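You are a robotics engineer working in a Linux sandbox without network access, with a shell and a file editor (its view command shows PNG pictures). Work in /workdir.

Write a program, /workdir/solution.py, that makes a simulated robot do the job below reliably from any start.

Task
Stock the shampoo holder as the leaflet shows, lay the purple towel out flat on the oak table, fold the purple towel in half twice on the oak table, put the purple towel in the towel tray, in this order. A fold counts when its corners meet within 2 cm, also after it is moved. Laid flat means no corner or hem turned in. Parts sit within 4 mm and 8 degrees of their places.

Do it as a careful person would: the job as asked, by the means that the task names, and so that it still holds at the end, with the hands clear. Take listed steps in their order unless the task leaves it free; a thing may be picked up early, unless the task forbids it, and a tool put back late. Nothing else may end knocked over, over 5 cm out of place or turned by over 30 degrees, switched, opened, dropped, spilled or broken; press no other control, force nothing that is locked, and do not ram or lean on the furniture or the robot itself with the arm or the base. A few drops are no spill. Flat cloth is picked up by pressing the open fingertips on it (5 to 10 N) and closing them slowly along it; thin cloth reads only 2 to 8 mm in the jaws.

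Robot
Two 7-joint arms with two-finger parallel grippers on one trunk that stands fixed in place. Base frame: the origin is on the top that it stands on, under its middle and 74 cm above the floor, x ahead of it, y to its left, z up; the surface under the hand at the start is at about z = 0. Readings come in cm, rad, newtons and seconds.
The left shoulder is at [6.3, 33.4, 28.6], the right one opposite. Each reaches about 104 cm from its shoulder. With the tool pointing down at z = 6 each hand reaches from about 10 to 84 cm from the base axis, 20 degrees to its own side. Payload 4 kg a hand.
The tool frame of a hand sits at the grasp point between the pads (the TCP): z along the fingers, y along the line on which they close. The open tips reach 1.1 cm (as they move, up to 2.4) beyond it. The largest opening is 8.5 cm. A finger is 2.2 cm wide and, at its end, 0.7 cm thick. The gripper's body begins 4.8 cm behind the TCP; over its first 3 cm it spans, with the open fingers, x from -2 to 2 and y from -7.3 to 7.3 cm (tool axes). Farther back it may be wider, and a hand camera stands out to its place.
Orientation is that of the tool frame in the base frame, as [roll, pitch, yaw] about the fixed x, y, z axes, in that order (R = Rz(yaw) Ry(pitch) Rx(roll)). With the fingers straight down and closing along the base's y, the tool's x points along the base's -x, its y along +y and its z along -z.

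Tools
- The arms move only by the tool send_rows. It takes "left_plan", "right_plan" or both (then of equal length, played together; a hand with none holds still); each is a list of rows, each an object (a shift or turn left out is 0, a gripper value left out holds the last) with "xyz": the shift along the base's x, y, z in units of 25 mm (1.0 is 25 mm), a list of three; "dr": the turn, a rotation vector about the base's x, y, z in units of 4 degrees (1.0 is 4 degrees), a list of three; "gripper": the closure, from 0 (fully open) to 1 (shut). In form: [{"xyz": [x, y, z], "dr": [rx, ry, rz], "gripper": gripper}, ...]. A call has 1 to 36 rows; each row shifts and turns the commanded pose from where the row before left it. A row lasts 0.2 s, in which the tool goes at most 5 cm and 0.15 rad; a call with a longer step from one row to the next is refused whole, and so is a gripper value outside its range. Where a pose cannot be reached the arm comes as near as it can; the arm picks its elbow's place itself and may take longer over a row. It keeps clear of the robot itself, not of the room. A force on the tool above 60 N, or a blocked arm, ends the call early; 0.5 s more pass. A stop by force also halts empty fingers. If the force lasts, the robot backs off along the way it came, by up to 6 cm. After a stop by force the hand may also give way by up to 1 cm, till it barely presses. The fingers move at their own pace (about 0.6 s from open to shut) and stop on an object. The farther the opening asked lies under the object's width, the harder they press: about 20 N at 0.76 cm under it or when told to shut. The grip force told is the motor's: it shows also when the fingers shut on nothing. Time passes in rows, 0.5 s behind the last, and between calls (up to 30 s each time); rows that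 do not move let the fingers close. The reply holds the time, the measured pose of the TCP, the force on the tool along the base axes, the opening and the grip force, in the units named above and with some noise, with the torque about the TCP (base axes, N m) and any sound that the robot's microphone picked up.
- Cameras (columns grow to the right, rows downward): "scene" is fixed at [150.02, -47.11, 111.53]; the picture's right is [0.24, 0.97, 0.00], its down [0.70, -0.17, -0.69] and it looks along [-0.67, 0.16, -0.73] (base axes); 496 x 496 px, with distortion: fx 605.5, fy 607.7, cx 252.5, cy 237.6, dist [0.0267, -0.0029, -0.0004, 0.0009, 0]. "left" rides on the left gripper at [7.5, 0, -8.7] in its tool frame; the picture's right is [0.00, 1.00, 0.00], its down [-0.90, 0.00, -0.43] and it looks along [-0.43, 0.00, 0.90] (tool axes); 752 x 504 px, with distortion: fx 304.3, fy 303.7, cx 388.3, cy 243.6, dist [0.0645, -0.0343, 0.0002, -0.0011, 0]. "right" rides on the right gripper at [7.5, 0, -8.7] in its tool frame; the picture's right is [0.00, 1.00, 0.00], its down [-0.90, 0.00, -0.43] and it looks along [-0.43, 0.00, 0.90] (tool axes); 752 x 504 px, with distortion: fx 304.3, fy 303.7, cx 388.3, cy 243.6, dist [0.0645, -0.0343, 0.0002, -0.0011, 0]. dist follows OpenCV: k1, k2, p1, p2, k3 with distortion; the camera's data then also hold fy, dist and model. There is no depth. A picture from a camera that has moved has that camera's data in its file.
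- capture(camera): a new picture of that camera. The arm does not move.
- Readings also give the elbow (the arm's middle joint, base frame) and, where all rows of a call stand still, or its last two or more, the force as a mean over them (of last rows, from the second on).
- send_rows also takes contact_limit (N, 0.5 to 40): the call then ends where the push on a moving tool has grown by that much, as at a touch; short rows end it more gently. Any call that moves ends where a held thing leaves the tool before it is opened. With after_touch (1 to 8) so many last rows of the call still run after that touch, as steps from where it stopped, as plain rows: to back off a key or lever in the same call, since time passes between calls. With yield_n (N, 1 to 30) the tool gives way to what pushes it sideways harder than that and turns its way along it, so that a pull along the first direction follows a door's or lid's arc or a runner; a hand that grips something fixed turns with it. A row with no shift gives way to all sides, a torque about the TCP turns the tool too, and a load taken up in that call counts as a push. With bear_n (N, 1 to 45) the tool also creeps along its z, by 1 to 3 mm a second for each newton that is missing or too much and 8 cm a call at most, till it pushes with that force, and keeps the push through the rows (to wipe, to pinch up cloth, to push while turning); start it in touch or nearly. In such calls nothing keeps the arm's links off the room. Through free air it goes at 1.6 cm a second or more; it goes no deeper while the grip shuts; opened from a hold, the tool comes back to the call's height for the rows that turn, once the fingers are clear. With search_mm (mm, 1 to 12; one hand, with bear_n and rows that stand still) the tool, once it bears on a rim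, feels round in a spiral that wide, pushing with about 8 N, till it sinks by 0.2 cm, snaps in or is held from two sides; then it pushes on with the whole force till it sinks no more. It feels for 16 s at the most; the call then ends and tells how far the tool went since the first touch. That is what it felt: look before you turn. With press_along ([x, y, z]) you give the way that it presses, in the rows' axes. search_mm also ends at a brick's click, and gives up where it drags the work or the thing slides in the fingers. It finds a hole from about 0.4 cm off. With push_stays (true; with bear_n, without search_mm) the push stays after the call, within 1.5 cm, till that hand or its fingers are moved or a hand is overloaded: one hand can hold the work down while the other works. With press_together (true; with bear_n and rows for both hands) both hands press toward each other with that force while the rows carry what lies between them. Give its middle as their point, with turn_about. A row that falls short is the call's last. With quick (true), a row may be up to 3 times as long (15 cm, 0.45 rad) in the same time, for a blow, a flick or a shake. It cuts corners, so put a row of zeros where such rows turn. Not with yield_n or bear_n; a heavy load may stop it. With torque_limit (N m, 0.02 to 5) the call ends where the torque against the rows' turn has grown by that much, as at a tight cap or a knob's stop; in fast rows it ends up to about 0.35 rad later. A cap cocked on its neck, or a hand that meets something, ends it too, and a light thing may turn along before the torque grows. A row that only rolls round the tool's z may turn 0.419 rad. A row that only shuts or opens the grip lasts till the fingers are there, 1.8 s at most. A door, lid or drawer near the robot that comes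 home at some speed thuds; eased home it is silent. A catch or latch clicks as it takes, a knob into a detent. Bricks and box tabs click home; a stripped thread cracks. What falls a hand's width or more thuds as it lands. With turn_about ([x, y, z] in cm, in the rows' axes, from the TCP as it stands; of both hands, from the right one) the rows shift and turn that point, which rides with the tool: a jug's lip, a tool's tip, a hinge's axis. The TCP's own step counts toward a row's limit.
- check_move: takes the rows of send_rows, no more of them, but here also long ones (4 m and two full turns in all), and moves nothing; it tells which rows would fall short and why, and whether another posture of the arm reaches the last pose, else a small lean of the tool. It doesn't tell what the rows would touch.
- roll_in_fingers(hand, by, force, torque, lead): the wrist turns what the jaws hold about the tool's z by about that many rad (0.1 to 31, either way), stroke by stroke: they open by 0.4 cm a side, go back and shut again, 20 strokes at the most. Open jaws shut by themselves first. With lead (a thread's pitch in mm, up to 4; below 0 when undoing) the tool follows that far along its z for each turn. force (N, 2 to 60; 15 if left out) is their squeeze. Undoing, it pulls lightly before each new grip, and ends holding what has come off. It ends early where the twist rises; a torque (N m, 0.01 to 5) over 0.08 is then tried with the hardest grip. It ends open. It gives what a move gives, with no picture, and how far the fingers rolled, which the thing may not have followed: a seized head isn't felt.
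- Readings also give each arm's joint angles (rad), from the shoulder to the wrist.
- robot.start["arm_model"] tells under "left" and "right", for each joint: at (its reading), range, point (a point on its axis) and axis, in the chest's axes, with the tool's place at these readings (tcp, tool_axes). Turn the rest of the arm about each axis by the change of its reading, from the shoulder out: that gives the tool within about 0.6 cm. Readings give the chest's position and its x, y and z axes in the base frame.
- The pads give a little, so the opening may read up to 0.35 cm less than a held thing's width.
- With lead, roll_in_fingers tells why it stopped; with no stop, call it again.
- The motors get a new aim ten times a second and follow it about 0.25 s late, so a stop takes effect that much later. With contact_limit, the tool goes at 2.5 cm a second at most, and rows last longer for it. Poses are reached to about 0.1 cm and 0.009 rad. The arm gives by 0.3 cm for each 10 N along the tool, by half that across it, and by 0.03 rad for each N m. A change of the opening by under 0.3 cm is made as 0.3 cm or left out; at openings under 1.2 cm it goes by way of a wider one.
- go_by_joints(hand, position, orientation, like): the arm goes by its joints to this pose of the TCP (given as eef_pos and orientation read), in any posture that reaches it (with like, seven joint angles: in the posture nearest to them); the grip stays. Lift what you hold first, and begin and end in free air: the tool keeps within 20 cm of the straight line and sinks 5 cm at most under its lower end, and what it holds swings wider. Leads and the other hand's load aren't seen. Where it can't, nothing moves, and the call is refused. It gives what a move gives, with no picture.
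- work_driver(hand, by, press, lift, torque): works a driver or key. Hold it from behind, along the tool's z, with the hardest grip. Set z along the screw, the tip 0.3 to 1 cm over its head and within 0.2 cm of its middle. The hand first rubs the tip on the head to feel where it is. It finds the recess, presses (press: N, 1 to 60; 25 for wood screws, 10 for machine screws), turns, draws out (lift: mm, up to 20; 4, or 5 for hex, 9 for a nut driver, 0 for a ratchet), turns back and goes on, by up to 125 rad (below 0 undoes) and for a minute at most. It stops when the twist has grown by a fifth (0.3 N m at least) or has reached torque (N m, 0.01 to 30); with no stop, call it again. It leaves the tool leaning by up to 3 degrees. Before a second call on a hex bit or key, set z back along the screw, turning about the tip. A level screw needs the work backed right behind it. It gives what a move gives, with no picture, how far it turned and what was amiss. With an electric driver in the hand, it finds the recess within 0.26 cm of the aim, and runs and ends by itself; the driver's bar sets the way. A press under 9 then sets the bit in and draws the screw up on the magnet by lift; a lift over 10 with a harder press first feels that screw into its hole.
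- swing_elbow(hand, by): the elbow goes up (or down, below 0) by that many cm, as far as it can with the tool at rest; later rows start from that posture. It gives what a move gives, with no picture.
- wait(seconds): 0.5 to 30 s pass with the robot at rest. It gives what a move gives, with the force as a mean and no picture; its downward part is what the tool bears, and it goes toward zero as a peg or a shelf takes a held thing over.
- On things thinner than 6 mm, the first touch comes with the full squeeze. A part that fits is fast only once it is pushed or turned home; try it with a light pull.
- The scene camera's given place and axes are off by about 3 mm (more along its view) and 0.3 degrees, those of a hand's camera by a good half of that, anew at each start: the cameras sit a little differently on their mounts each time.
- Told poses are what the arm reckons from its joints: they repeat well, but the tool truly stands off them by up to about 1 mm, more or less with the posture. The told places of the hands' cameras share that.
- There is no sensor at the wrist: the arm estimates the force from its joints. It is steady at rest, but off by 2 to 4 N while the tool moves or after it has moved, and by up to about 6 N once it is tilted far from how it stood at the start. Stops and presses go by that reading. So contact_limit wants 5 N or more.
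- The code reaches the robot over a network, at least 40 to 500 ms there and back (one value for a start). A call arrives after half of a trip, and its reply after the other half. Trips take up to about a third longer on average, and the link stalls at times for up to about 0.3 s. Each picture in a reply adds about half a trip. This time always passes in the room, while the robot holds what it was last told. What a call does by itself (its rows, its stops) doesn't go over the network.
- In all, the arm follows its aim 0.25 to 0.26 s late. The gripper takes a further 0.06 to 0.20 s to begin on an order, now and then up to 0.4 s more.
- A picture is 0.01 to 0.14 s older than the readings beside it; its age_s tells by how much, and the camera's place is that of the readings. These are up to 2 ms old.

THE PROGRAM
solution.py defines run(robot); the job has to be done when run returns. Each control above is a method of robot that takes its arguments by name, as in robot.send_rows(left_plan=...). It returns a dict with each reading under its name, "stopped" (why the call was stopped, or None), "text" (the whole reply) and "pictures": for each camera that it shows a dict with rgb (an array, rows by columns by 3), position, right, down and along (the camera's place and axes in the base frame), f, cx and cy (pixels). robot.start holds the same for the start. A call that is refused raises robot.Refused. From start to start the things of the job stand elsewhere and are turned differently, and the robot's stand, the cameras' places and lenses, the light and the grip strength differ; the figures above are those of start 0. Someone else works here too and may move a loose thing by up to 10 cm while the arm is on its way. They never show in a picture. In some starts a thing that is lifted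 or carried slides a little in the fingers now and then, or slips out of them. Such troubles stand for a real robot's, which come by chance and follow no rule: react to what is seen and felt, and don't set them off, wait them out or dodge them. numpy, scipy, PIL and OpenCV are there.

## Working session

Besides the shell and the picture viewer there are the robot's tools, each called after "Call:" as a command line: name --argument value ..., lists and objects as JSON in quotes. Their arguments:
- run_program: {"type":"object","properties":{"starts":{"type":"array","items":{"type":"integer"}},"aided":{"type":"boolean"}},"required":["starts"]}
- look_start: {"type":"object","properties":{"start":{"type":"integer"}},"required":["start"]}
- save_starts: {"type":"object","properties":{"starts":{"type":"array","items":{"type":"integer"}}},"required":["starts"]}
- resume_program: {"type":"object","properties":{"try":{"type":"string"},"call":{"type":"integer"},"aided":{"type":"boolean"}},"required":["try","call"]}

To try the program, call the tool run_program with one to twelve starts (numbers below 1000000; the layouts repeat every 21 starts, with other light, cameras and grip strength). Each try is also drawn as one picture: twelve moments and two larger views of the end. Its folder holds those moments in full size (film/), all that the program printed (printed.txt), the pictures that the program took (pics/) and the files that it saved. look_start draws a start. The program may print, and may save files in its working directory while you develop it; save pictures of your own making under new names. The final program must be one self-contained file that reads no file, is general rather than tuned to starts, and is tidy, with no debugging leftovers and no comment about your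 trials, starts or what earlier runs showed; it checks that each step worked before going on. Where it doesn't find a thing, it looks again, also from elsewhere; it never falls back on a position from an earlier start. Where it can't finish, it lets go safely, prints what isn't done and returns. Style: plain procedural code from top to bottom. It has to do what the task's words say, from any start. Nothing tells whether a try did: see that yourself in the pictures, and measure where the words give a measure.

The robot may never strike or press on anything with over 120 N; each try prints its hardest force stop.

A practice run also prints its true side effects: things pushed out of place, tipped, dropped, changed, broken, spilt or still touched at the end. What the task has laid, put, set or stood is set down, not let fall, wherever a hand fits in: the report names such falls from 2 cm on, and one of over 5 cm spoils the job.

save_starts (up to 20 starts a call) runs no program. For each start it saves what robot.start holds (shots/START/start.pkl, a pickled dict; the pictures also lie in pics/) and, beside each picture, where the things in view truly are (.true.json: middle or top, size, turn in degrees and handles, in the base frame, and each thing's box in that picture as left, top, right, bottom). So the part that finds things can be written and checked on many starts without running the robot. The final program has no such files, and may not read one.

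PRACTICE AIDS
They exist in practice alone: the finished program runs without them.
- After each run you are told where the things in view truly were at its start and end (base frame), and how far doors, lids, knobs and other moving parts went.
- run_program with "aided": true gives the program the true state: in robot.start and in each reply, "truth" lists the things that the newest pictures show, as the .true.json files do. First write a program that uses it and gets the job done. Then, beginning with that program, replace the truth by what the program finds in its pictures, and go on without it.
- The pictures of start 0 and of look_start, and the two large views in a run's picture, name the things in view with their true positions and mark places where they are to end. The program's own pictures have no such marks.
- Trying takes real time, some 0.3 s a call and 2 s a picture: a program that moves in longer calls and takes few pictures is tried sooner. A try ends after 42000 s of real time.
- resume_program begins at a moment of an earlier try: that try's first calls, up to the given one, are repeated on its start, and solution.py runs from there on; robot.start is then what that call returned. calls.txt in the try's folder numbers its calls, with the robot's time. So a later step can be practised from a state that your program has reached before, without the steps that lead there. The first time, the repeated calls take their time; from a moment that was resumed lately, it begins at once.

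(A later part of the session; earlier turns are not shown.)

```bash
cd /workdir && sed -n 1160,1500p final.py
```

```text
    release_part(hand, name)
    if lies(name):
        lost.add(name)
    note_part(name, upright(target, target[2]))
    if target[2] > 0:
        stocked.add(name)
        state['setbacks'] = 0


def let_go_of_part(name):
    """After a mishap: sets down what a hand may still hold, and counts the part as lost."""
    for hand in [hand for hand in HANDS if opening(hand) < OPEN - 0.5]:
        position, rotation = pose(hand)
        if holds(hand, name):
            with suppress(Trouble):
                spot = at_height(free_spots(name, position)[0], 14.0)
                travel(hand, (spot, rotation), load=np.array([(0, 0, 2, drop, 3.0) for drop in (0, 4)]), ignore=[name], step=2.5)
            move({hand: [(at_height(pose(hand)[0], 2.0), pose(hand)[1])]}, 0.5, contact_limit=6)
        frames[name] = upright(pose(hand)[0])
        if pose(hand)[0][2] < 24:
            release_part(hand, name)
    blocks.pop(name, None)
    lost.add(name)


def check_holder(hand):
    """Notes where the holder stands now, and counts as lost each part that no longer sits in its seat."""
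    park(other(hand))
    if ('mount', hand) not in state:
        calibrate(hand)
    view = locate_holder(hand)
    for name in stocked:
        frame, quality = fit_crown(view, name, frames[name])
        if quality < 0.35 or not in_seat(name, frame):
            lost.add(name)


def stock_holder():
    """Seats the parts in the leaflet's order, checking all that are seated each time."""
    for _ in range(30):
        name = None
        try:
            searched = set(lost)
            for part in searched:
                search_part(part)
            missing = [part for part in PARTS if part not in stocked]
            plan = plan_part(missing[0], HANDS) if missing else None
            hand = plan[0] if plan else holder_hands()[0]
            check_holder(hand if hand in holder_hands() else holder_hands()[0])
            lost.difference_update(searched)
            if not lost and not missing:
                return
            if not lost:
                name = missing[0]
                stock_part(hand, name)
        except Trouble:
            state['setbacks'] += 1
            if name:
                let_go_of_part(name)
            draw_back()
    raise Trouble('a part would not go into its seat')


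# ---------------------------------------------------------------- seeing the towel

TOWEL = np.array([43.5, 26.0])
STEP = 0.2


def footprint(views, around, height):
    """The outline of the largest purple patch, anticlockwise in even steps, and its points at which no view sees on."""
    fine = 0.15
    cells = around[:2] + np.stack(np.meshgrid(*[np.arange(-48, 48, fine)] * 2), -1)
    purple, known = np.zeros((2, *cells.shape[:2]))
    for view in views[::-1]:
        values, seen = sample(view, 'purple', at_height(cells, height))
        purple, known = np.where(seen > 0, values, purple), np.maximum(known, seen)
    mask = cv2.morphologyEx((purple > 0.5).astype(np.uint8), cv2.MORPH_OPEN, np.ones((3, 3)))
    mask = cv2.morphologyEx(mask, cv2.MORPH_CLOSE, cv2.getStructuringElement(cv2.MORPH_ELLIPSE, (9, 9)))
    contours = cv2.findContours(mask, cv2.RETR_EXTERNAL, cv2.CHAIN_APPROX_NONE)[0]
    if max(map(cv2.contourArea, contours), default=0) * fine ** 2 < 15:
        return None, None
    columns, rows = max(contours, key=cv2.contourArea)[::-1, 0].T
    hidden = ndimage.minimum_filter(known, 7, mode='constant')[rows, columns] == 0
    points = ndimage.gaussian_filter1d(cells[rows, columns], 1.5, axis=0, mode='wrap')
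    points = np.vstack([points, points[:1]])
    gone = np.r_[0, np.cumsum(length(np.diff(points, axis=0)))]
    outline = np.stack([np.interp(np.arange(0, gone[-1], STEP), gone, axis) for axis in points.T], -1)
    return outline, cells[rows, columns][hidden]


def box_of(outline):
    """The place, with x along the long side, and the size of the smallest rectangle round an outline."""
    centre, size, angle = cv2.minAreaRect(outline.astype(np.float32))
    return np.r_[centre, np.radians(angle) + (size[0] < size[1]) * np.pi / 2], np.sort(size)[::-1]


def area(outline):
    return cv2.contourArea(outline.astype(np.float32))


def note_towel(place, size):
    world['towel'] = np.array(place, float)
    blocks['towel'] = [(*place, *np.maximum(size / 2 - 2, 0), 2.0, 3.0)]


def spot_towel(views):
    """Notes roughly where the towel lies, from views of the whole table."""
    patches, count = ndimage.label((from_above(views, 'purple', 1.5)[0] > 0.7) & (within(world['table'], TABLE) > 0))
    if count == 0:
        raise Trouble('the towel was not found')
    note_towel(*box_of(GRID[patches == 1 + np.argmax(np.bincount(patches.ravel())[1:])]))


def observe_towel(height=0.4):
    """Looks at the towel from above till its whole outline is seen, and returns that."""
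    views, target = [], world['towel']
    for _ in range(7):
        views.append(without(look_over(target, world['towel'][2] + np.pi / 2), ['leaflet'] + list(PARTS)))
        outline, hidden = footprint(views, world['towel'], height)
        if outline is None:
            spot_towel(tour(0.15))
            views, target = [], world['towel']
        elif len(hidden) > 3 and len(views) < 4:
            target = hidden[random.integers(len(hidden))]
        else:
            note_towel(*box_of(outline))
            return outline
    raise Trouble('the towel was not found')


def find_tips(outline):
    """The outline's convex tips, each as (likeness to a true corner, index, point, directions of its two edges)."""
    index, legs = np.arange(len(outline)), []
    for steps in (np.arange(3, 21), -np.arange(3, 21)):
        points = outline[(index[:, None] + steps) % len(outline)]
        middle = points.mean(1)
        along = unit(points[:, 9:].mean(1) - points[:, :9].mean(1))
        legs.append((middle, along, ((points - middle[:, None]) * normal(along)[:, None]).sum(-1).std(1)))
    (first, ahead, rough), (second, behind, uneven) = legs
    angles = bearing(behind) - bearing(ahead)
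    angles %= 2 * np.pi
    crossing = first + ahead * (((second - first) * normal(behind)).sum(-1) / np.minimum(-np.sin(angles), -0.2))[:, None]
    blunt = length(crossing - outline)
    flaws = ((angles - np.pi / 2) / 0.35) ** 2 + (rough ** 2 + uneven ** 2) / 0.15 ** 2 + (blunt / 0.7) ** 2
    flaws[angles > 2.6] = np.inf
    best = index[(flaws == ndimage.minimum_filter1d(flaws, 31, mode='wrap')) & np.isfinite(flaws)]
    return [(1 / (1 + flaws[i] / 2), i, crossing[i] if blunt[i] < 0.8 else outline[i], (ahead[i], behind[i])) for i in best]


def flat_corners(outline):
    """The four corners, anticlockwise and beginning with a long edge, if the towel lies flat; else None."""
    tips = sorted(find_tips(outline), key=lambda tip: -tip[0])[:4]
    if len(tips) < 4 or tips[-1][0] < 0.5 or area(outline) < 0.96 * TOWEL.prod():
        return None
    corners = np.array([tip[2] for tip in sorted(tips, key=lambda tip: tip[1])])
    corners = np.roll(corners, int(length(corners[1] - corners[0]) < length(corners[2] - corners[1])), 0)
    sides = length(np.roll(corners, -1, 0) - corners).reshape(2, 2)
    skew = length(corners[2] - corners[0]) - length(corners[3] - corners[1])
    return corners if (abs(sides - TOWEL) < (1.5, 1.0)).all() and abs(skew) < 2.0 else None


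def rim_point(outline, origin, way):
    """Where a line from inside leaves the outline."""
    offsets = outline - origin
    near = (abs(offsets @ normal(way)) < 1.0) & (offsets @ way > 0)
    return origin + way * (np.median(offsets[near] @ way) if near.any() else 0.0)


# ---------------------------------------------------------------- handling cloth

# Ways to take an edge: the opening, the finger that stays (1 inner, -1 outer) and how far inside the edge it stands,
# the height that the lower finger aims for, how much higher the inner finger is, the most roll spent on that, the
# closing per row, the least reading of a good grip, the roll at letting go, the height of the edge, and the cost of a tilt.
NIP = dict(width=4.0, stays=1, pin=3.5, depth=-0.1, step=0.19, roll=0.08, pace=1.0, least=0.1, ending=0.0, top=0.4, tilt=8)
WIDE_NIP = dict(width=6.0, stays=1, pin=5.2, depth=-0.2, step=0.7, roll=0.3, pace=0.6, least=0.6, ending=-0.6, top=0.4, tilt=50)
RIDGE = dict(width=8.0, stays=-1, pin=1.3, depth=1.1, step=0.0, roll=0.0, pace=0.5, least=1.5, ending=0.0, top=1.6, tilt=30)
TUG = dict(width=5.5, stays=1, pin=4.8, depth=-0.15, step=1.3, roll=0.3, pace=0.6, least=0.7, ending=0.3, top=1.5, tilt=15)
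PEEL = dict(width=5.0, stays=1, pin=4.5, depth=1.6, step=0.0, roll=0.0, pace=1.0, least=0.1, ending=0.0, top=1.6, tilt=8)
INSET = 1.8
LEANS = np.array([(tilt, roll) for tilt in np.arange(-5, 6) * 0.2 for roll in np.arange(-4, 5) * 0.2])
LEANED = np.array([tool(0.0, *lean) for lean in LEANS])


def room(hand, path, width):
    return np.minimum(slack(hand, *path), clearance(hand, path, width, ignore=['towel'], alone=True))


def tightness(gap):
    """What it costs to have little room; it rises steeply where there is none."""
    return 0.5 * np.maximum(3 - gap, 0) + 10 * np.maximum(0.5 - gap, 0)


def held_point(edge, inward, style):
    """Where the shut fingertips are after taking an edge."""
    in_tray = within(world['tray'], TRAY, edge) > 0
    return at_height(edge + (style['pin'] - 0.3 * style['stays']) * inward, 0.4 + 0.5 * in_tray)


def spans_rim(edge, inward, _, style):
    """Whether a grip would have the tray's rim between its fingers."""
    gaps = np.linspace(0, style['width'], 5)[:, None, None]
    points = edge + (style['pin'] - style['stays'] * gaps) * inward + np.outer((-1.3, 1.3), normal(inward))
    depths = within(world['tray'], TRAY, points)
    return depths.min() < 0.6 and depths.max() > -0.3


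def lean_along(hand, grip, tips, headings):
    """Poses that take the fingertips from a grip through points, leaning as little as reach and room allow; their cost."""
    edge, inward, heading, style = grip
    rotations = turned(np.r_[heading, headings][:, None] * UP)[:, None] @ LEANED
    tips = np.vstack([held_point(edge, inward, style), tips])
    positions = at_tip(tips[:, None], rotations)
    costs = tightness(room(hand, (positions, rotations), 4.0)) + length(LEANS)
    opened = at_tip(tips[0] - at_height(inward, 0.0) * style['stays'] * (style['width'] / 2 - 0.3), rotations[0], style['width'])
    side = np.sign(inward @ normal(direction(heading)))
    costs[0] += tightness(room(hand, (opened, rotations[0]), style['width'])) + style['tilt'] * LEANS[:, 0] ** 2
    costs[0] += 1000 * (abs(LEANS[:, 1] - side * style['roll']) > 0.11)
    costs[-1] += 4 * LEANS[:, 0] ** 2 + 30 * (LEANS[:, 1] - side * style['ending']) ** 2
    changes = length(LEANS[:, None] - LEANS)
    _, wrists, _, _, twists = posture(hand, positions, rotations)
    spins, turns = bearing(wrists - SHOULDER[hand]) + twists, abs(wrap(np.diff(np.r_[heading, headings])))
    total, origins = costs[0], []
    for k, distance in enumerate(length(np.diff(tips, axis=0))):
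        long_way_round = (abs(spins[k + 1] - spins[k, :, None]) > np.pi) & (turns[k] < 1.5)
        options = total[:, None] + 30 * changes ** 2 / (distance + 1) + 50 * long_way_round
        origins.append(options.argmin(0))
        total = options.min(0) + costs[k + 1]
    chosen = [total.argmin()]
    for origin in origins[::-1]:
        chosen.insert(0, origin[chosen[0]])
    return [(positions[k, s], rotations[k, s]) for k, s in enumerate(chosen)], total.min()


def plan_hands(options):
    """The cheapest of the options for each hand, as (cost, grips, routes); the cost is infinite if it does not work.

    An option is (grip, fingertip points, headings, own cost), and a grip is (edge point, inward way, heading, style)."""
    choices = [[(hand, grip, *lean_along(hand, grip, tips, headings), extra)
                for grip, tips, headings, extra in own if not spans_rim(*grip)] for hand, own in options.items()]
    combinations = sorted(itertools.product(*choices), key=lambda picks: sum(pick[3] + pick[4] for pick in picks))
    for picks in combinations[:4]:
        routes = {hand: poses for hand, _, poses, _, _ in picks}
        paths = through(routes, 2.5)
        gaps = [room(hand, paths[hand], 1.0).min() for hand in paths]
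        gaps += [room(hand, routes[hand][0], grip[3]['width']) for hand, grip, *_ in picks]
        if len(paths) == 2:
            gaps.append(arms_apart(*[spheres(hand, *paths[hand], 3.0) for hand in paths]).min() - 3)
        if min(gaps) > -0.3:
            return sum(pick[3] + pick[4] for pick in picks), {pick[0]: pick[1] for pick in picks}, routes
    return np.inf, None, None


def cheapest(plans):
    return min(plans, key=lambda plan: plan[0], default=(np.inf, None, None))


def pinch(hand, grip, rotation):
    """Takes an edge: one fingertip presses on the cloth and stays, the other slides in along the table."""
    edge, inward, heading, style = grip
    width = style['width']
    floor = held_point(edge, inward, style)[2] - 0.4
    upright_jaws = tool(heading, np.arctan2(-rotation[2, 0], -rotation[2, 2]))

    def fingers(gap, height):
        roll, gap = min(style['step'] / (gap + 0.7), style['roll']), max(gap, 0.6)
        rotation = turned(-roll * at_height(normal(inward), 0.0)) @ upright_jaws
        middle = edge + inward * (style['pin'] - style['stays'] * gap / 2 * np.cos(roll))
        return at_tip(at_height(middle, floor + height), rotation, gap), rotation

    travel(hand, fingers(width, 7.0), width)
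    steps = np.arange(-2.0, 2.0, 0.05)
    purple, seen = sample(look(hand), 'purple', at_height(edge + steps[:, None] * inward, floor + style['top']))
    shift = steps[np.argmax(np.cumsum((0.5 - purple) * seen))]
    if seen.all():
        if abs(shift) > 1.8:
            raise Trouble('the towel is not where it was')
        edge = edge + shift * inward
    depth = style['depth']
    move({hand: [fingers(width, 5.0)]})
    if not move({hand: [fingers(width, depth + 1.4)]}, 0.5, contact_limit=12):
        depth += max(pose(hand)[0][2] - fingers(width, depth)[0][2] - 0.3, 0)
    gaps = np.r_[[width] * 4, np.linspace(width, 0, int(width / style['pace']) + 2)[1:], 0, 0, 0]
    heights = depth + np.r_[0.7, 0.3, np.zeros(len(gaps) - 3), 0.8]
    done = play({hand: [np.array(part) for part in zip(*map(fingers, gaps, heights))]}, gaps)
    if not done or opening(hand) < style['least']:
        raise Trouble('the towel is not in the fingers')


def take_towel(grips, routes):
    if grips is None:
        raise Trouble('the towel cannot be reached where it lies')
    for hand in HANDS:
        if hand not in grips or contorted(hand):
            park(hand)
    for hand in sorted(grips, key=lambda hand: length(pose(hand)[0][:2] - world['towel'][:2])):
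        pinch(hand, grips[hand], routes[hand][0][1])


def carry_towel(routes, step=2.0):
    if not move(routes, step) or min(opening(hand) for hand in routes) < 0.1:
        raise Trouble('the towel slipped')


def release_towel(hands, width):
    paths = {}
    for hand in hands:
        position, rotation = pose(hand)
        rise = (width - 1) / 2 * abs(rotation[2, 1]) * UP
        away = unit(UP - rotation[:, 2])
        steps = np.array([0.4 * rise, 0.8 * rise, rise, rise] + [rise + gone * away for gone in (1.5, 4, 7, 10)])
        paths[hand] = position + steps, np.repeat(rotation[None], len(steps), 0)
    play(paths, np.r_[0.4 * width, 0.7 * width, [width] * 6])


def set_towel_down():
    """After a mishap: lowers whatever the hands may still hold till it touches, and lets go."""
    hands = [hand for hand in HANDS if opening(hand) < 2.2]
    holding = [hand for hand in hands if opening(hand) > 0.1]
    for hand in hands:
        if hand not in holding:
            set_opening([hand], 3.0)
    for hand in holding:
        position, rotation = pose(hand)
        spots = position[:2] + np.linspace(0, 1, 6)[:, None] * (world['spread'][:2] - position[:2])
        lows = [leaned(hand, at_height(spot, 7.0), tool(heading_of(rotation))) for spot in spots]
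        low = max(lows, key=lambda low: min(room(hand, low, 5.0), clearance(hand, low, 5.0, ignore=['towel']), 3.0))
        if position[2] > 8:
            travel(hand, low, ignore=['towel'], step=2.0)
        world['towel'][:2] = pose(hand)[0][:2]
        release_towel([hand], 5.0)


# ---------------------------------------------------------------- laying the towel out

def hands_for(first, second):
    """Which hand takes which of two points, so that the arms do not cross."""
    middle = (first + second) / 2
    return HANDS if (first - second) @ normal(unit(middle)) > 0 else HANDS[::-1]
```

```bash
cd /workdir && sed -n 1500,1820p final.py
```

```text
def choose_spread():
    """A place for the flat towel that is clear of everything, with both long edges within reach of both hands."""
    rim = polygon_outline(at_height(rectangle(TOWEL), 0.0), 3.0)(None)[0]
    rim = np.vstack([rim, at_height(rectangle(TOWEL), 0.0), 0.5 * rim])
    boxes = stand_boxes() + [box for name in blocks if name != 'towel' for box in blocks[name]]
    tilts = np.arange(-4, 5) * 0.2
    jaws = np.array([tool(flip, tilt) for flip in (0, np.pi) for tilt in tilts])

    def cost(place):
        points = placed(place, rim)
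        margin = min(box_distance(points, boxes).min(), within(world['table'], TABLE, points).min() + 1)
        if margin < 0:
            return 1000 - margin
        corners = placed(place, rectangle(TOWEL - (2 * INSET, 4.0)))
        rotations = turned(place[2] * UP) @ jaws
        edges = []
        for ends in (corners[:2], corners[2:]):
            total, arms = 0.0, []
            for hand, end in zip(hands_for(*ends), ends):
                positions = at_tip(at_height(end, 0.4), rotations)
                costs = tightness(room(hand, (positions, rotations), 5.0) - 1) + 8 * np.tile(tilts, 2) ** 2
                total += costs.min()
                arms.append(spheres(hand, positions[costs.argmin()], rotations[costs.argmin()], 5.0))
            edges.append(total + tightness(arms_apart(*arms) - 6))
        return 2 * tightness(margin - 1.5) + min(edges) + 0.5 * max(edges)

    table = world['table']
    places = [np.r_[placed(table, random.uniform(-0.5, 0.5, 2) * (np.array(TABLE) - TOWEL[1])), random.uniform(0, np.pi)]
              for _ in range(1500)]
    ranked = sorted((cost(place), *place) for place in places)
    for scatter in (4.0, 2.5, 1.5, 1.0):
        places = np.repeat(np.array(ranked[:12])[:, 1:], 10, 0) + random.normal(0, scatter, (120, 3)) * (1, 1, 0.04)
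        ranked = sorted(ranked[:12] + [(cost(place), *place) for place in places])
    world['spread'] = np.array(ranked[0][1:])


def corner_grips(tip, toward, style):
    """The two ways round in which a hand can take a corner by the edge that runs most nearly toward a point."""
    _, _, point, legs = tip
    along, beside = sorted(legs, key=lambda leg: -leg @ (toward - point))
    inward = normal(along) * np.sign(normal(along) @ beside)
    sharp = max(along @ beside, 0) / max(inward @ beside, 0.5)
    edge = point + along * (INSET + sharp * style['pin'] / 2)
    return [(edge, inward, bearing(along) + flip, style) for flip in (0, np.pi)]


def plan_lay(first, second, way):
    """Takes two corners and lays the towel down on its place, moving one way across it."""
    centre, pair = world['spread'][:2], np.array([first[2], second[2]])
    across = way * normal(direction(world['spread'][2]))
    ends = placed(world['spread'], [(TOWEL[0] / 2 - INSET, 0), (INSET - TOWEL[0] / 2, 0)])
    hands = hands_for(*pair)
    ends = ends if hands_for(*ends) == hands else ends[::-1]
    span = min(length(pair[0] - pair[1]) - 2 * INSET, TOWEL[0] - 2 * INSET - 3)
    swing = wrap(bearing(ends[0] - ends[1]) - bearing(pair[0] - pair[1]))
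    options = {}
    for hand, tip, partner, end, side in zip(hands, (first, second), pair[::-1], ends, (1, -1)):
        options[hand] = []
        for grip in corner_grips(tip, partner, NIP):
            heading = grip[2] + swing
            heading += wrap(2 * (world['spread'][2] - heading)) / 2
            start, line = centre - 15.5 * across, bearing(pair[0] - pair[1])
            tips = [at_height(held_point(*grip[:2], NIP), 8.0)]
            tips += [at_height(pair.mean(0) + share * (start - pair.mean(0)) + side * span / 2 * direction(line + share * swing), z)
                     for share, z in ((0.15, 24), (0.6, 29), (1.0, 29))]
            tips += [at_height(end + shift * across, z) for shift, z in ((-15.5, 29), (-12.3, 22.3), (-2.3, 12.6), (7.2, 3.6), (10.4, 0.9))]
            headings = grip[2] + (heading - grip[2]) * np.r_[0, 0.15, 0.6, np.ones(6)]
            options[hand].append((grip, tips, headings, 0.0))
    return plan_hands(options)


def lay_by_two(grips, routes):
    """Hangs the towel by two corners, pulls the edge between them taut and lays it down."""
    take_towel(grips, routes)
    carry_towel({hand: poses[1:5] for hand, poses in routes.items()}, 2.5)
    outward = {hand: unit(at_height(routes[hand][5][0] - routes[other(hand)][5][0], 0.0)) for hand in HANDS}
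    move({hand: [(routes[hand][5][0] + 0.8 * outward[hand], routes[hand][5][1])] for hand in HANDS}, 0.3, contact_limit=6)
    lack = {hand: ((routes[hand][5][0] - pose(hand)[0]) @ outward[hand] + 0.4) * outward[hand] for hand in HANDS}
    carry_towel({hand: [(position - lack[hand], rotation) for position, rotation in routes[hand][5:]] for hand in HANDS})
    state['lays'].append(np.array([pose(hand)[0][:2] for hand in HANDS]))
    release_towel(HANDS, 5.5)
    note_towel(world['spread'], TOWEL)


def plan_drag(tip, outline, hand, way, style=NIP):
    """Lifts the towel by one tip till it hangs free, and trails it out along its place."""
    along, middle = way * direction(world['spread'][2]), outline.mean(0)
    tips = [at_height(tip[2], 9.0), at_height((tip[2] + middle) / 2, 28.0), at_height(middle, 49.0)]
    tips += [at_height(world['spread'][:2] + shift * along, z) for shift, z in ((-21, 49), (-14, 37), (11, 10), (22, 1.1))]
    options = []
    for grip in [grip for leg in tip[3] for grip in corner_grips(tip, tip[2] + leg, style)]:
        heading = grip[2] + bearing(along) - bearing(-tip[3][0] - tip[3][1])
        options.append((grip, tips, [grip[2]] * 3 + [heading] * 4, 0.0))
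    return plan_hands({hand: options})


def lay_by_one(grips, routes):
    take_towel(grips, routes)
    carry_towel({hand: poses[1:] for hand, poses in routes.items()}, 2.5)
    release_towel(list(grips), 5.5)
    note_towel(world['spread'], TOWEL)
    state['lays'] = []


def pair_worth(first, second, outline):
    """How much it promises to hang the towel by two tips: most for the ends of a long edge, then for any far apart."""
    gap, steps = length(first[2] - second[2]), abs(first[1] - second[1])
    straight = min(steps, len(outline) - steps) * STEP < 1.08 * gap
    if not TOWEL[1] + 4 < gap < TOWEL[0] + 2:
        return 0.0
    corners = first[0] * second[0] * (1.3 if straight and gap > TOWEL[0] - 8 else 1.0)
    return corners + 0.15 * gap / TOWEL[0]


def stale_way():
    """The way of the last lay but one. Changing it turns a curled hem upward, so that it no longer tucks under."""
    if len(state['lays']) < 2:
        return 0
    return np.sign((state['lays'][-2].mean(0) - world['spread'][:2]) @ normal(direction(world['spread'][2])))


def open_further(outline):
    """One step toward a flat towel: by a long edge if one shows, else by the best tip.

    The longer its area has stayed the same, the more the choice is left to chance."""
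    tips = find_tips(outline)
    share = area(outline) / TOWEL.prod()
    state['shares'] = [before for before in state['shares'] if abs(before - share) < 0.07] + [share]
    doubt, pairs = min(0.1 * (len(state['shares']) - 1), 0.5), []
    for pair in itertools.combinations(tips, 2) if share > (0.4 if len(state['lays']) < 3 else 0.8) else ():
        repeats = sum(all(length(held - tip[2]).min() < 7 for tip in pair) for held in state['lays'][-2:]) - (share > 0.8)
        pairs.append((pair_worth(*pair, outline) * random.lognormal(0, doubt) * 0.4 ** max(repeats, 0), pair))
    pairs = sorted((pair for pair in pairs if pair[0] > 0.1), key=lambda pair: -pair[0])[:4]
    plan = cheapest((cost - 25 * worth + 10 * (share > 0.75 and way == stale_way()), grips, routes) for worth, pair in pairs
                    for way in (1, -1) for cost, grips, routes in [plan_lay(*pair, way)])
    if plan[1] and random.random() > doubt - 0.2:
        return lay_by_two(*plan[1:])
    tips = sorted(((tip[0] * random.lognormal(0, doubt), tip) for tip in tips), key=lambda tip: -tip[0])
    for some in (tips[:2], tips[2:]):
        plan = cheapest((cost - 40 * worth, grips, routes) for worth, tip in some for hand in HANDS
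                        for cost, grips, routes in (plan_drag(tip, outline, hand, way) for way in (1, -1)))
        if plan[1]:
            return lay_by_one(*plan[1:])
    raise Trouble('no part of the towel is within reach')


# ---------------------------------------------------------------- measuring how the corners meet
# A folded towel's "ways" are the unit vectors toward its open end and its open side.

# Near an open corner each layer is a slab. It may be shifted, sloped, skewed and bent by usual amounts.
SLAB = np.array([(u, v, z) for z in (0.24, -0.24) for u, v in ((0, 0), (0, -2.2), (0, -9), (-9, -9), (-9, 0), (-2.2, 0))])
SLAB_EDGES = np.array([(0, 1, 7, 6), (1, 2, 8, 7), (0, 5, 11, 6), (5, 4, 10, 11)])
SLAB_TERMS = np.c_[np.ones(12), -SLAB[:, :2] / 2.2, np.maximum(-SLAB[:, :2] / 2.2 - 1, 0)]
SLAB_CHANGES = np.array([amount * np.outer(SLAB_TERMS[:, term], np.eye(3)[axis]) for amount, term, axis in
                         ((1.2, 0, 0), (1.2, 0, 1), (0.35, 0, 2), (0.3, 1, 2), (0.3, 2, 2), (0.1, 1, 1), (0.1, 2, 0),
                          (0.15, 3, 2), (0.15, 4, 2))])
# For the four layers, from the lowest up: the usual shift of each in those amounts, and how firmly it is expected.
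# The outer layers, which go round the second fold, end short of the inner ones; the lowest layer lies nearly flat.
LAYERS = 4
USUAL = np.pad([(0.3, 0.15, -2.6), (0.9, 0.1, -0.9), (0.95, 0.25, 0.6), (0.0, 0.1, 2.6)], ((0, 0), (0, 6)))
FIRMNESS = [(1, 1, 5, 10, 10, 0.3, 0.3, 10, 10)] + [(1.5, 1.5, 1, 1, 1, 0.3, 0.3, 1, 1)] * 2 + [(0.7, 0.7, 1, 1, 1, 0.3, 0.3, 1, 1)]
PATCH = 62
AIMS = np.array([tool(heading, tilt, roll) for heading in HEADINGS for tilt in np.arange(-1.0, 0.7, 0.2) for roll in (-0.4, 0, 0.4)])
LENS = np.array([(0, 1, 0), (-0.9, 0, -0.43), (-0.43, 0, 0.9)])


def own_ways(ways):
    """The towel's axes as last seen, pointing like the given ones."""
    axes = direction(world['towel'][2] + np.arange(4) * np.pi / 2)
    return axes[np.argmax(ways @ axes.T, 1)]


def corner_of(outline, ways):
    """Where the rim lines that face these two ways meet."""
    centre, reach = world['towel'][:2], ((outline - world['towel'][:2]) @ ways.T).max(0)
    rims = [rim_point(outline, centre + (reach[1 - k] - 4) * ways[1 - k], ways[k]) for k in (0, 1)]
    return centre + ((rims - centre) * ways).sum(1) @ ways


def look_from(eye, target):
    """A view of a point from a given place, by whichever hand gets there."""
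    x, y, z = (((target - eye) @ AIMS) @ LENS.T).T
    rotations = AIMS[(abs(x) < 0.8 * z) & (y > -0.5 * z) & (y < 0)]
    positions, scores = eye - rotations @ CAMERA, []
    for hand in HANDS:
        gap = np.minimum(slack(hand, positions, rotations), clearance(hand, (positions, rotations), OPEN, alone=True) - 1.5)
        gap = np.minimum(gap, positions[:, 2] - 5)
        twist = abs(posture(hand, positions, rotations)[4] - posture(hand, *pose(hand))[4])
        effort = 0.5 * twist + rotations[:, 2, 2] + 0.05 * length(positions - pose(hand)[0])
        scores.append(np.where(gap > 0, 2 * np.minimum(gap, 1.5) - effort, -np.inf))
    if not np.isfinite(scores).any():
        raise Trouble('no viewpoint is within reach')
    side, best = np.unravel_index(np.argmax(scores), np.shape(scores))
    park(HANDS[1 - side])
    travel(HANDS[side], (positions[best], rotations[best]), OPEN)
    return look(HANDS[side])


def corner_patch(view, origin, axes):
    """A view's square round the open corner, as maps (edges across rows, edges across columns, weight, cloth),
    and the matrix that projects into it from the corner's own axes."""
    view = dict(view, usable=view['usable'].copy())
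    for x, y, yaw, half_x, half_y, _, top in blocks['tray']:
        if length(view['position'][:2] - (x, y)) < length(view['position'][:2] - origin[:2]) + 12 and length(origin[:2] - (x, y)) < 16:
            rim = placed(np.array([x, y, yaw]), rectangle((2 * half_x + 0.3, 2 * half_y + 0.3)))
            blank_out(view, np.vstack([at_height(rim, 0.0), at_height(rim, top + 0.1)]))
    centre = np.round(project(view, origin))
    rgb, usable, purple = [cv2.getRectSubPix(view[layer].astype(np.float32), (2 * PATCH + 1,) * 2, tuple(centre.tolist()))
                           for layer in ('rgb', 'usable', 'cloth')]
    weight = usable * np.clip((PATCH - 2 - np.hypot(*np.mgrid[-PATCH:PATCH + 1, -PATCH:PATCH + 1])) / 35, 0, 1)
    maps = []
    for axis, line in enumerate(((11, 1), (1, 11))):
        step = length(np.diff(np.log(rgb + 6), axis=axis, append=0))
        step -= ndimage.median_filter(step, line)
        crest = step >= ndimage.maximum_filter1d(step, 3, axis=axis)
        maps.append(weight * crest * cv2.dilate(purple, np.ones((5, 5))) * np.tanh(np.maximum(step - 0.01, 0) / 0.08))
    cloth = np.minimum(usable * (2 * purple - 1), weight * (2 * purple - 1))
    probes = np.array(list(itertools.product((-4, -1, 2), (-4, -1, 2), (-2, 0, 2), (1,))), float)
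    points = origin + probes[:, :3] @ axes
    depths = (points - view['position']) @ view['axes'][2:].T
    pixels = np.c_[project(view, points) - centre + PATCH, np.ones(len(points))]
    return np.array(maps + [weight, cloth], np.float32), np.linalg.lstsq(probes, pixels * depths, rcond=None)[0]


def slabs(guess):
    """A guess has a row of changes for each layer, then two rows for small shifts of the pictures."""
    return SLAB + np.tensordot(guess[:-2], SLAB_CHANGES, 1)


def draw_slabs(guess, matrices):
    """The slabs' faces, numbered, as each view would show them; the views lie one below the other."""
    points = slabs(guess).reshape(-1, 3) @ matrices[:, :3] + matrices[:, 3:]
    pixels = points[..., :2] / points[..., 2:] + 0.7 * guess[-2:, :len(matrices)].T[:, None]
    pixels = np.round(16 * pixels).astype(np.int32).reshape(len(matrices), -1, len(SLAB), 2)
    images = np.zeros((len(matrices), 2 * PATCH + 1, 2 * PATCH + 1), np.uint8)
    for image, outlines, edges in zip(images, pixels, pixels[:, :, SLAB_EDGES].copy()):
        for layer in range(len(outlines)):
            for k, face in enumerate([*edges[layer], outlines[layer, :6]]):
                cv2.fillConvexPoly(image, face, 3 * layer + k // 2 + 1, shift=4)
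    return np.concatenate(images)


def slab_judge(patches, bands):
    """A score for guesses: it gains by each seen edge that a drawn one lies near, and loses by drawn ones that are not seen."""
    *edges, weight, cloth = np.concatenate([maps for maps, _ in patches], 1)
    matrices = np.array([matrix for _, matrix in patches])
    kernels = [[np.ones(np.roll((band, 1), axis), np.uint8) for band in bands] for axis in (0, 1)]
    unseen = [np.maximum(weight - sum(cv2.dilate(edge, kernel) for kernel in own), 0) for edge, own in zip(edges, kernels)]
    crests = [(np.flatnonzero(edge), edge[edge > 0]) for edge in edges]

    def score(guess):
        faces = draw_slabs(guess, matrices)
        total = 0.12 * np.vdot(cloth, faces > 0)
        for axis, (cells, strengths) in enumerate(crests):
            drawn = (faces != np.roll(faces, -1, axis)).view(np.uint8)
            total += sum(cv2.dilate(drawn, kernel).ravel()[cells] for kernel in kernels[axis]) @ strengths / 2
            total -= 0.25 * np.vdot(unseen[axis], drawn)
        return total / len(patches)
    return score


def oddness(guess):
    """What a guess loses by being unusual, and by layers that pass through each other."""
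    overlap = np.maximum(0.45 - np.diff(slabs(guess)[:, 0, 2]), 0).sum()
    return np.vdot(FIRMNESS, (guess[:-2] - USUAL) ** 2) + (guess[-2:] ** 2).sum() + 100 * overlap


def anneal(guess, judge, heat, stride, steps=300):
    best, (rows, count) = judge(guess) - oddness(guess), guess.shape
    for step in range(steps):
        trial, (turn, row) = guess.copy(), divmod(step, rows - 1)
        trial[row + (row == rows - 2) * (turn % 2)] += (random.normal(0, stride, count) * np.exp(random.uniform(-3, 0))
                                                        * (random.random(count) < 0.35))
        value = judge(trial) - oddness(trial)
        if value > best - heat * (1 - step / steps) * random.exponential():
            guess, best = trial, value
    return best, guess


def fit_slabs(patches):
    """The guess that fits best, and how much each of its layers adds to the score.

    Several guesses are annealed side by side, and take over single layers from each other."""
    loose, close = slab_judge(patches, (3, 7)), slab_judge(patches, (1, 3))
    pool, shifts = [], np.arange(len(SLAB_CHANGES)) < 2
    for _ in range(12):
        guess = np.pad(USUAL + random.normal(0, 0.6, USUAL.shape) * shifts, ((0, 2), (0, 0)))
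        pool.append(anneal(anneal(guess, loose, 0.6, 1.5)[1], close, 0.3, 1.0))
    for turn in range(18 * LAYERS):
        index, layer = random.integers(len(pool)), turn % LAYERS
        guess, trials = pool[index][1], []
        for source, row in [pair for _, donor in pool for pair in enumerate(donor[:-2])]:
            if length(row[:2] - guess[layer, :2]) > 0.25:
                trials.append(guess.copy())
                trials[-1][layer] = row if source == layer else np.r_[row[:2], guess[layer, 2], row[3:]]
        guess = max(trials, key=lambda trial: loose(trial) - oddness(trial) + random.normal(0, 1.6), default=guess)
        pool[index] = max(pool[index], anneal(guess, close, 0.3, 1.0), key=lambda fit: fit[0])
        pool.sort(key=lambda fit: -fit[0])
        if turn % 24 == 23:
            pool[-4:] = pool[:4]
    guess = max((anneal(guess, close, 0.1, 0.4, 600) for _, guess in pool[:3]), key=lambda fit: fit[0])[1]
    withdrawn = guess - 5 * np.eye(len(guess))[:LAYERS, :, None] * shifts
    return guess, close(guess) - np.array([close(trial) for trial in withdrawn])


def measure_corners(corner, ways):
    """Where the layers' corners lie along the towel's ways, from the lowest up, and how much wider their gap may truly be.

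    A corner that does not show is taken to lie well behind the others. The lowest one may be half hidden
    on the table, but has to show clearly in the tray."""
    in_tray = within(world['tray'], TRAY, corner) > 0
    origin, axes = at_height(corner - (1.2, 0.6) @ ways, 1.2 + 0.45 * in_tray), np.vstack([at_height(ways, 0.0), UP])
    patches = []
    for azimuth, elevation in ((0.8, 1.55), (0.8, 1.05), (0.0, 0.5 + 0.15 * in_tray), (0.8, 0.55), (1.57, 0.45)):
        for rise in np.arange(0, 0.9, 0.2):
            with suppress(Trouble):
                eye = origin + 18.5 * (at_height(np.cos(elevation + rise) * direction(azimuth), np.sin(elevation + rise)) @ axes)
                patches.append(corner_patch(look_from(eye, origin), origin, axes))
                break
    guess, support = fit_slabs(patches) if len(patches) > 1 else (None, np.zeros(LAYERS))
```

```bash
cd /workdir && sed -n 1820,2125p final.py
```

```text
    guess, support = fit_slabs(patches) if len(patches) > 1 else (None, np.zeros(LAYERS))
    if support.max() < 14:
        raise Trouble("the towel's corners were not seen")
    corners = slabs(guess)[:, 0, :2]
    support[0] += 0 if in_tray else 12
    corners[support < 14, 0] = np.minimum(corners[support < 14, 0], corners[:, 0].max() - 2.0)
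    return corners, np.interp(support.min(), (14, 32), (0.3, 0.0))


def widest_gap(corners):
    return length(corners[..., None, :] - corners[..., None, :, :]).max((-1, -2))


# ---------------------------------------------------------------- folding it and putting it away

RUMPLED, FLAT, HALVED, QUARTERED, IN_TRAY = range(5)
FOLDED = np.array([22.0, 13.2])
GOOD_GAP = 1.45
ARC = np.linspace(0, np.pi, 9)
# Where a folded-over edge is laid, from its goal along the towel's ways, since the cloth rolls on when it is let go:
# for the first fold at the open end and at the other end, and for the second fold. Then the steps that this should leave.
OFFSETS = np.array([(1.1, -2.75), (1.1, -3.6), (-4.85, 0.35)])
STAGGER = np.array([(0.95, -0.1), (-1.0, 0.2), (-1.0, 0.05)])
# The fingertips' way down into the tray, from its middle along the towel's ways; the towel that hangs from them.
LAY = np.array([(-1, -1.9, 22), (0, -1.7, 15), (10, 1.3, 9), (14, 2.7, 6.5), (16, 3.4, 6), (15, 3.1, 4.6)])
HANGING = np.array([(0, 0, 2.4, drop, radius) for drop, radius in ((3, 6.0), (7, 6.5), (11, 5.5))])
# For a deep and a light stroke: the height of the fingertips, and how far each layer goes along with them.
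STROKE_HEIGHTS = (1.5, 2.2)
FOLLOW = np.array([(0, 0.36, 0.6, 0.8), (0, 0.15, 0.35, 0.8)])


def offsets_for(ways):
    """The offsets for folding toward this corner of the towel's place, as corrected so far."""
    axis = direction(world['spread'][2])
    return state.setdefault(('offsets', ways[0] @ axis > 0, ways[1] @ normal(axis) > 0), OFFSETS.copy())


def fold_options(edge, inward, goal, style, apex, rise):
    """The two ways round in which a hand can take an edge and bring it over to a point in an arc."""
    start, shares = held_point(edge, inward, style), (1 - np.cos(ARC)) / 4 + ARC / (2 * np.pi)
    tips = (start + np.outer(shares, at_height(goal, rise) - start) + np.outer(apex * np.sin(ARC), UP))[1:]
    return [((edge, inward, heading, style), tips, [heading] * len(tips), 0.0)
            for heading in bearing(inward) + np.array([1, -1]) * np.pi / 2]


def plan_first_fold(corners):
    """Brings one long edge over onto the other, with a hand at each end; also gives the ways to the open end and side."""
    plans = []
    for first, second, third, fourth in (corners, np.roll(corners, 2, 0)):
        along, onto = unit(second - first), unit(third - fourth)
        ends = ((first + INSET * along, fourth + INSET * onto), (second - INSET * along, third - INSET * onto))
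        after, way = min((min(plan_second_fold(*pair, normal(onto))[0], 100), way) for pair, way in (((fourth, third), 1), ((third, fourth), -1)))
        ways = np.array([way * onto, normal(onto)])
        offsets = (offsets_for(ways)[:2] @ ways)[::-way]
        cost, grips, routes = plan_hands({hand: fold_options(edge, normal(along), goal + offset, NIP, 9.0, 1.15)
                                          for hand, (edge, goal), offset in zip(hands_for(first, second), ends, offsets)})
        plans.append((cost + 0.5 * after, grips, routes, ways))
    return cheapest(plans)


def plan_second_fold(corner, goal, side):
    """Brings one end over onto the other, given their open corners, such that the result can be carried to the tray."""
    ways = np.array([unit(goal - corner), side])
    edge, onto = np.array([corner, goal + offsets_for(ways)[2] @ ways]) - 5.6 * side
    cost, grips, routes = cheapest(plan_hands({hand: fold_options(edge, ways[0], onto, WIDE_NIP, 15.0, 2.1)}) for hand in HANDS)
    return cost + min(plan_carry(goal, ways)[0], 200), grips, routes


def plan_carry(corner, ways):
    """Pinches a ridge beside the open corner, so that all layers are held there, and trails the towel along the tray."""
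    edge, tray, plans = corner - 3.2 * ways[1], world['tray'], []
    start = held_point(edge, -ways[0], RIDGE)[:2]
    for along in (direction(tray[2] + np.pi / 2), direction(tray[2] - np.pi / 2)):
        swing = bearing(along) - bearing(ways[0])
        laid = ways @ turned(swing * UP)[:2, :2].T
        tips = [at_height(start + shift @ ways, z) for *shift, z in ((-1, 0, 5), (-5, -1.5, 13), (-8, -2.5, 22))]
        tips += [at_height(tray[:2] + shift @ laid, z) for *shift, z in LAY]
        options = [((edge, -ways[0], heading, RIDGE), tips, [heading] * 3 + [heading + swing] * len(LAY), 0.0)
                   for heading in bearing(ways[0]) + np.array([1, -1]) * np.pi / 2]
        cost, grips, routes = cheapest(plan_hands({hand: options}) for hand in HANDS)
        plans.append((cost + min(plan_tug(tray[:2] + (1.0, 0.5) @ laid, along)[0], 100), grips, routes, laid))
    return cheapest(plans)


def plan_tug(edge, inward):
    """Draws the folded end back along the tray, which pulls the ridge out of all layers."""
    start = held_point(edge, inward, TUG)[:2]
    tips = [at_height(start - shift * inward, 1.3) for shift in (1.0, (start - world['tray'][:2]) @ inward + 9.2)]
    options = [((edge, inward, heading, TUG), tips, [heading] * 2, 0.0) for heading in bearing(inward) + np.array([1, -1]) * np.pi / 2]
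    return cheapest(plan_hands({hand: options}) for hand in HANDS)


def bring_over(grips, routes):
    """Lifts an edge, checks that no layer of it stays behind, and lays it over, still holding it."""
    take_towel(grips, routes)
    carry_towel({hand: poses[1:3] for hand, poses in routes.items()})
    for hand, (edge, inward, _, _) in grips.items():
        strip = edge + np.array([across * inward + along * normal(inward) for across in (0.7, 1.2, 1.7) for along in (-1, 0, 1)])
        purple, seen = sample(look(hand), 'purple', at_height(strip, 0.4))
        if (purple * seen).mean() > 0.5:
            carry_towel({hand: [poses[1], (poses[0][0] + 0.8 * UP, poses[0][1])] for hand, poses in routes.items()})
            release_towel(list(grips), 6.0)
            raise Trouble('a layer was left behind')
    carry_towel({hand: poses[3:] for hand, poses in routes.items()})


def fold_once(outline):
    _, grips, routes, ways = plan_first_fold(flat_corners(outline))
    bring_over(grips, routes)
    release_towel(HANDS, 5.5)
    state['ways'] = ways


def fold_again(outline):
    ways = state['ways']
    _, grips, routes = plan_second_fold(corner_of(outline, ways * [[-1], [1]]), corner_of(outline, ways), ways[1])
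    bring_over(grips, routes)
    release_towel(list(grips), 6.5)
    note_towel(world['towel'] + np.r_[TOWEL[0] / 4 * ways[0], 0], FOLDED)


def fair_gap():
    """The widest measured gap between corners that is let pass; the margin shrinks each time the towel is begun anew."""
    return min(1.58 + 0.04 * state['beginnings'], 1.8)


def folds_meet(outline, fresh):
    """Whether the corners meet on the table; an inner one that is hidden far back shows in a towel that is too wide.

    How fresh folds have come out corrects the offsets for the next ones."""
    corners, doubt = measure_corners(corner_of(outline, state['ways']), state['ways'])
    if fresh:
        lowest, second, third, top = corners
        steps = [second - lowest, (top - third) * (1, -1), (top[0] - second[0], corners[2:, 1].max() - corners[:2, 1].max())]
        offsets = offsets_for(state['ways'])
        offsets[:] = np.clip(offsets - 0.5 * np.clip(steps - STAGGER, -1.6, 1.6), OFFSETS - 1.5, OFFSETS + 1.5)
    hidden = 2 * folded_size(outline)[1].max() - TOWEL[1] - 0.2
    return max(widest_gap(corners) + doubt, hidden) <= min(fair_gap() + 0.17, 1.88)


def unfold(outline):
    """Takes the top layer alone by its corner and trails the towel out, to begin anew."""
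    tip = (1.0, 0, corner_of(outline, state['ways']), -state['ways'])
    state['beginnings'] += 1
    lay_by_one(*cheapest(plan_drag(tip, outline, hand, way, PEEL) for hand in HANDS for way in (1, -1))[1:])


def locate_tray():
    """Notes where the tray stands now, looking the whole table over if it is not near to where it was."""
    for _ in range(3):
        view = look_over(world['tray'], world['tray'][2])
        place, quality = fit_place([view], 'thing', world['tray'], at_height(rectangle(TRAY), 2.2), 3.0, 0.6)
        if quality > 0.8:
            return note('tray', place)
        find_tray(tour(0.15))


def carry_to_tray(outline):
    """Lays the towel along the tray with its open end over the rim, where the ridge can fall open without folding in."""
    _, grips, routes, ways = plan_carry(corner_of(outline, state['ways']), state['ways'])
    take_towel(grips, routes)
    (hand, poses), = routes.items()
    carry_towel({hand: poses[1:4]}, 1.5)
    travel(hand, poses[4], load=HANGING, ignore=['towel'], step=2.5)
    carry_towel({hand: poses[5:8]}, 1.2)
    carry_towel({hand: poses[8:]}, 0.6)
    release_towel([hand], OPEN)
    state['ways'] = ways
    note_towel(np.r_[world['tray'][:2] + 7 * ways[0], bearing(ways[0])], FOLDED)


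def along_tray():
    """The tray's long axis, pointing toward the towel's open end."""
    along = direction(world['tray'][2] + np.pi / 2)
    return along * np.sign(along @ state['ways'][0])


def overhangs(outline):
    return ((outline - world['tray'][:2]) @ along_tray()).max() > TRAY[1] / 2 - 0.8


def tug_into_tray(outline):
    along = along_tray()
    _, grips, routes = plan_tug(rim_point(outline, world['towel'][:2], -along), along)
    take_towel(grips, routes)
    carry_towel({hand: poses[1:] for hand, poses in routes.items()}, 0.8)
    release_towel(list(grips), 6.0)
    note_towel(np.r_[world['tray'][:2], bearing(along)], FOLDED)


def stroke(corner, ways, shift, height):
    """Slides the upper layers of the towel in the tray along its ways, with two fingertips and the hand as upright as it can be."""
    width, start = 5.0, corner - (6.0, 6.0) @ ways
    tips = np.array([at_height(start + share * shift @ ways, z) for share, z in ((0, 8), (0, height), (1, height), (1, 8))])
    rotations = (turned((bearing(ways[1]) + np.array([[1], [-1]]) * np.pi / 2) * UP)[:, None] @ LEANED).reshape(-1, 3, 3)
    positions = at_tip(tips[:, None], rotations, width)
    leaning = np.tile(length(LEANS) + 30 * LEANS[:, 1] ** 2, 2)
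    gaps = np.array([room(hand, (positions, rotations), width).min(0) for hand in HANDS])
    side, best = np.unravel_index(np.argmin(0.3 * tightness(gaps) + leaning), gaps.shape)
    hand, poses = HANDS[side], [(position, rotations[best]) for position in positions[:, best]]
    if gaps[side, best] < -0.3:
        raise Trouble('the towel cannot be reached where it lies')
    park(other(hand))
    travel(hand, poses[0], width)
    if not move({hand: poses[1:]}, 0.6):
        move({hand: [(pose(hand)[0] + 5 * UP, poses[0][1])]})
        raise Trouble('the hand met something')


def settle_in_tray(outline):
    """Strokes the layers till their corners meet well; tells whether the towel then lies in the tray as it should."""
    shifts = np.stack(np.meshgrid(*[np.arange(-8, 9) * 0.35] * 4), -1).reshape(-1, 2, 2)
    locate_tray()
    for spare in range(6, -1, -1):
        if stage_of(outline, IN_TRAY) != IN_TRAY or within(world['tray'], TRAY, outline).min() < -0.6:
            return False
        ways = own_ways(state['ways'])
        corner = corner_of(outline, ways)
        corners, doubt = measure_corners(corner, ways)
        gap, gaps = widest_gap(corners) + doubt, widest_gap(corners + FOLLOW.T @ shifts) + doubt
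        best = np.argmin(np.maximum(gaps, 0.95) + (0.06 * length(shifts) + 0.03 * shifts.any(-1)).sum(1))
        if gap <= GOOD_GAP or not spare or gaps[best] > min(gap - (0.3 if gap <= fair_gap() else 0.01), 1.9):
            return gap <= fair_gap()
        for shift, height in zip(shifts[best], STROKE_HEIGHTS):
            if shift.any():
                stroke(corner, ways, shift, height)
        outline = observe_towel(1.9)


def folded_size(outline):
    """The length along two lines beside the middle, and the width along two lines near the ends."""
    place, size = box_of(outline)
    sizes = []
    for way, offset in ((direction(place[2]), size[1] / 5), (normal(direction(place[2])), size[0] / 2 - 2.5)):
        origins = [place[:2] + side * offset * normal(way) for side in (1, -1)]
        sizes.append([length(rim_point(outline, origin, way) - rim_point(outline, origin, -way)) for origin in origins])
    return np.array(sizes)


def stage_of(outline, before):
    """How far the towel has come, from its outline and the stage at which it last was."""
    sizes = folded_size(outline)
    if before >= QUARTERED and within(world['tray'], TRAY, world['towel']) > 0 and (abs(box_of(outline)[1] - FOLDED) < (6.0, 4.0)).all():
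        return IN_TRAY
    if before >= HALVED and (abs(sizes.T - FOLDED) < (2.5, 2.0)).all():
        return QUARTERED
    if before in (FLAT, HALVED) and (abs(sizes.T - (TOWEL[0], FOLDED[1])) < (2.5, 1.5)).all():
        return HALVED
    return RUMPLED if flat_corners(outline) is None else FLAT


def put_towel_away():
    """Lays the towel flat, folds it twice and puts it in the tray, going by what each look shows."""
    choose_spread()
    state.update(lays=[], shares=[], beginnings=0)
    stage, rounds = RUMPLED, 0
    for _ in range(160):
        try:
            outline = observe_towel((0.4, 0.9, 1.4, 1.9, 1.9)[stage])
            before, stage = stage, stage_of(outline, stage)
            rounds = rounds + 1 if stage == before else 1
            if stage >= HALVED:
                state.update(ways=own_ways(state['ways']), lays=[world['towel'][None, :2]] * 3, shares=[])
            if stage == RUMPLED or rounds > 6:
                stage = RUMPLED
                open_further(outline)
            elif stage == FLAT:
                fold_once(outline)
            elif stage == HALVED:
                fold_again(outline)
            elif stage == QUARTERED and folds_meet(outline, before == HALVED):
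                locate_tray()
                carry_to_tray(outline)
            elif stage == IN_TRAY and overhangs(outline) and rounds < 4:
                tug_into_tray(outline)
            elif stage == IN_TRAY and settle_in_tray(outline):
                return
            else:
                stage = RUMPLED
                unfold(outline)
        except Trouble:
            with suppress(Trouble):
                set_towel_down()
            draw_back()
    raise Trouble('the towel would not go as planned')


# ---------------------------------------------------------------- the job

def run(robot):
    state.update(robot=robot, reading=robot.start, setbacks=0)
    steps = [(survey, 'finding the things'),
             (stock_holder, 'stocking the shampoo holder'),
             (put_towel_away, 'laying out the purple towel, folding it twice and putting it in the tray'),
             (stock_holder, 'checking that the holder is still stocked')]
    try:
        while steps:
            steps[0][0]()
            steps.pop(0)
    except Trouble as trouble:
        print(f'Stopped, since {trouble}. Not done: ' + '; '.join(words for _, words in steps))
    draw_back()
```

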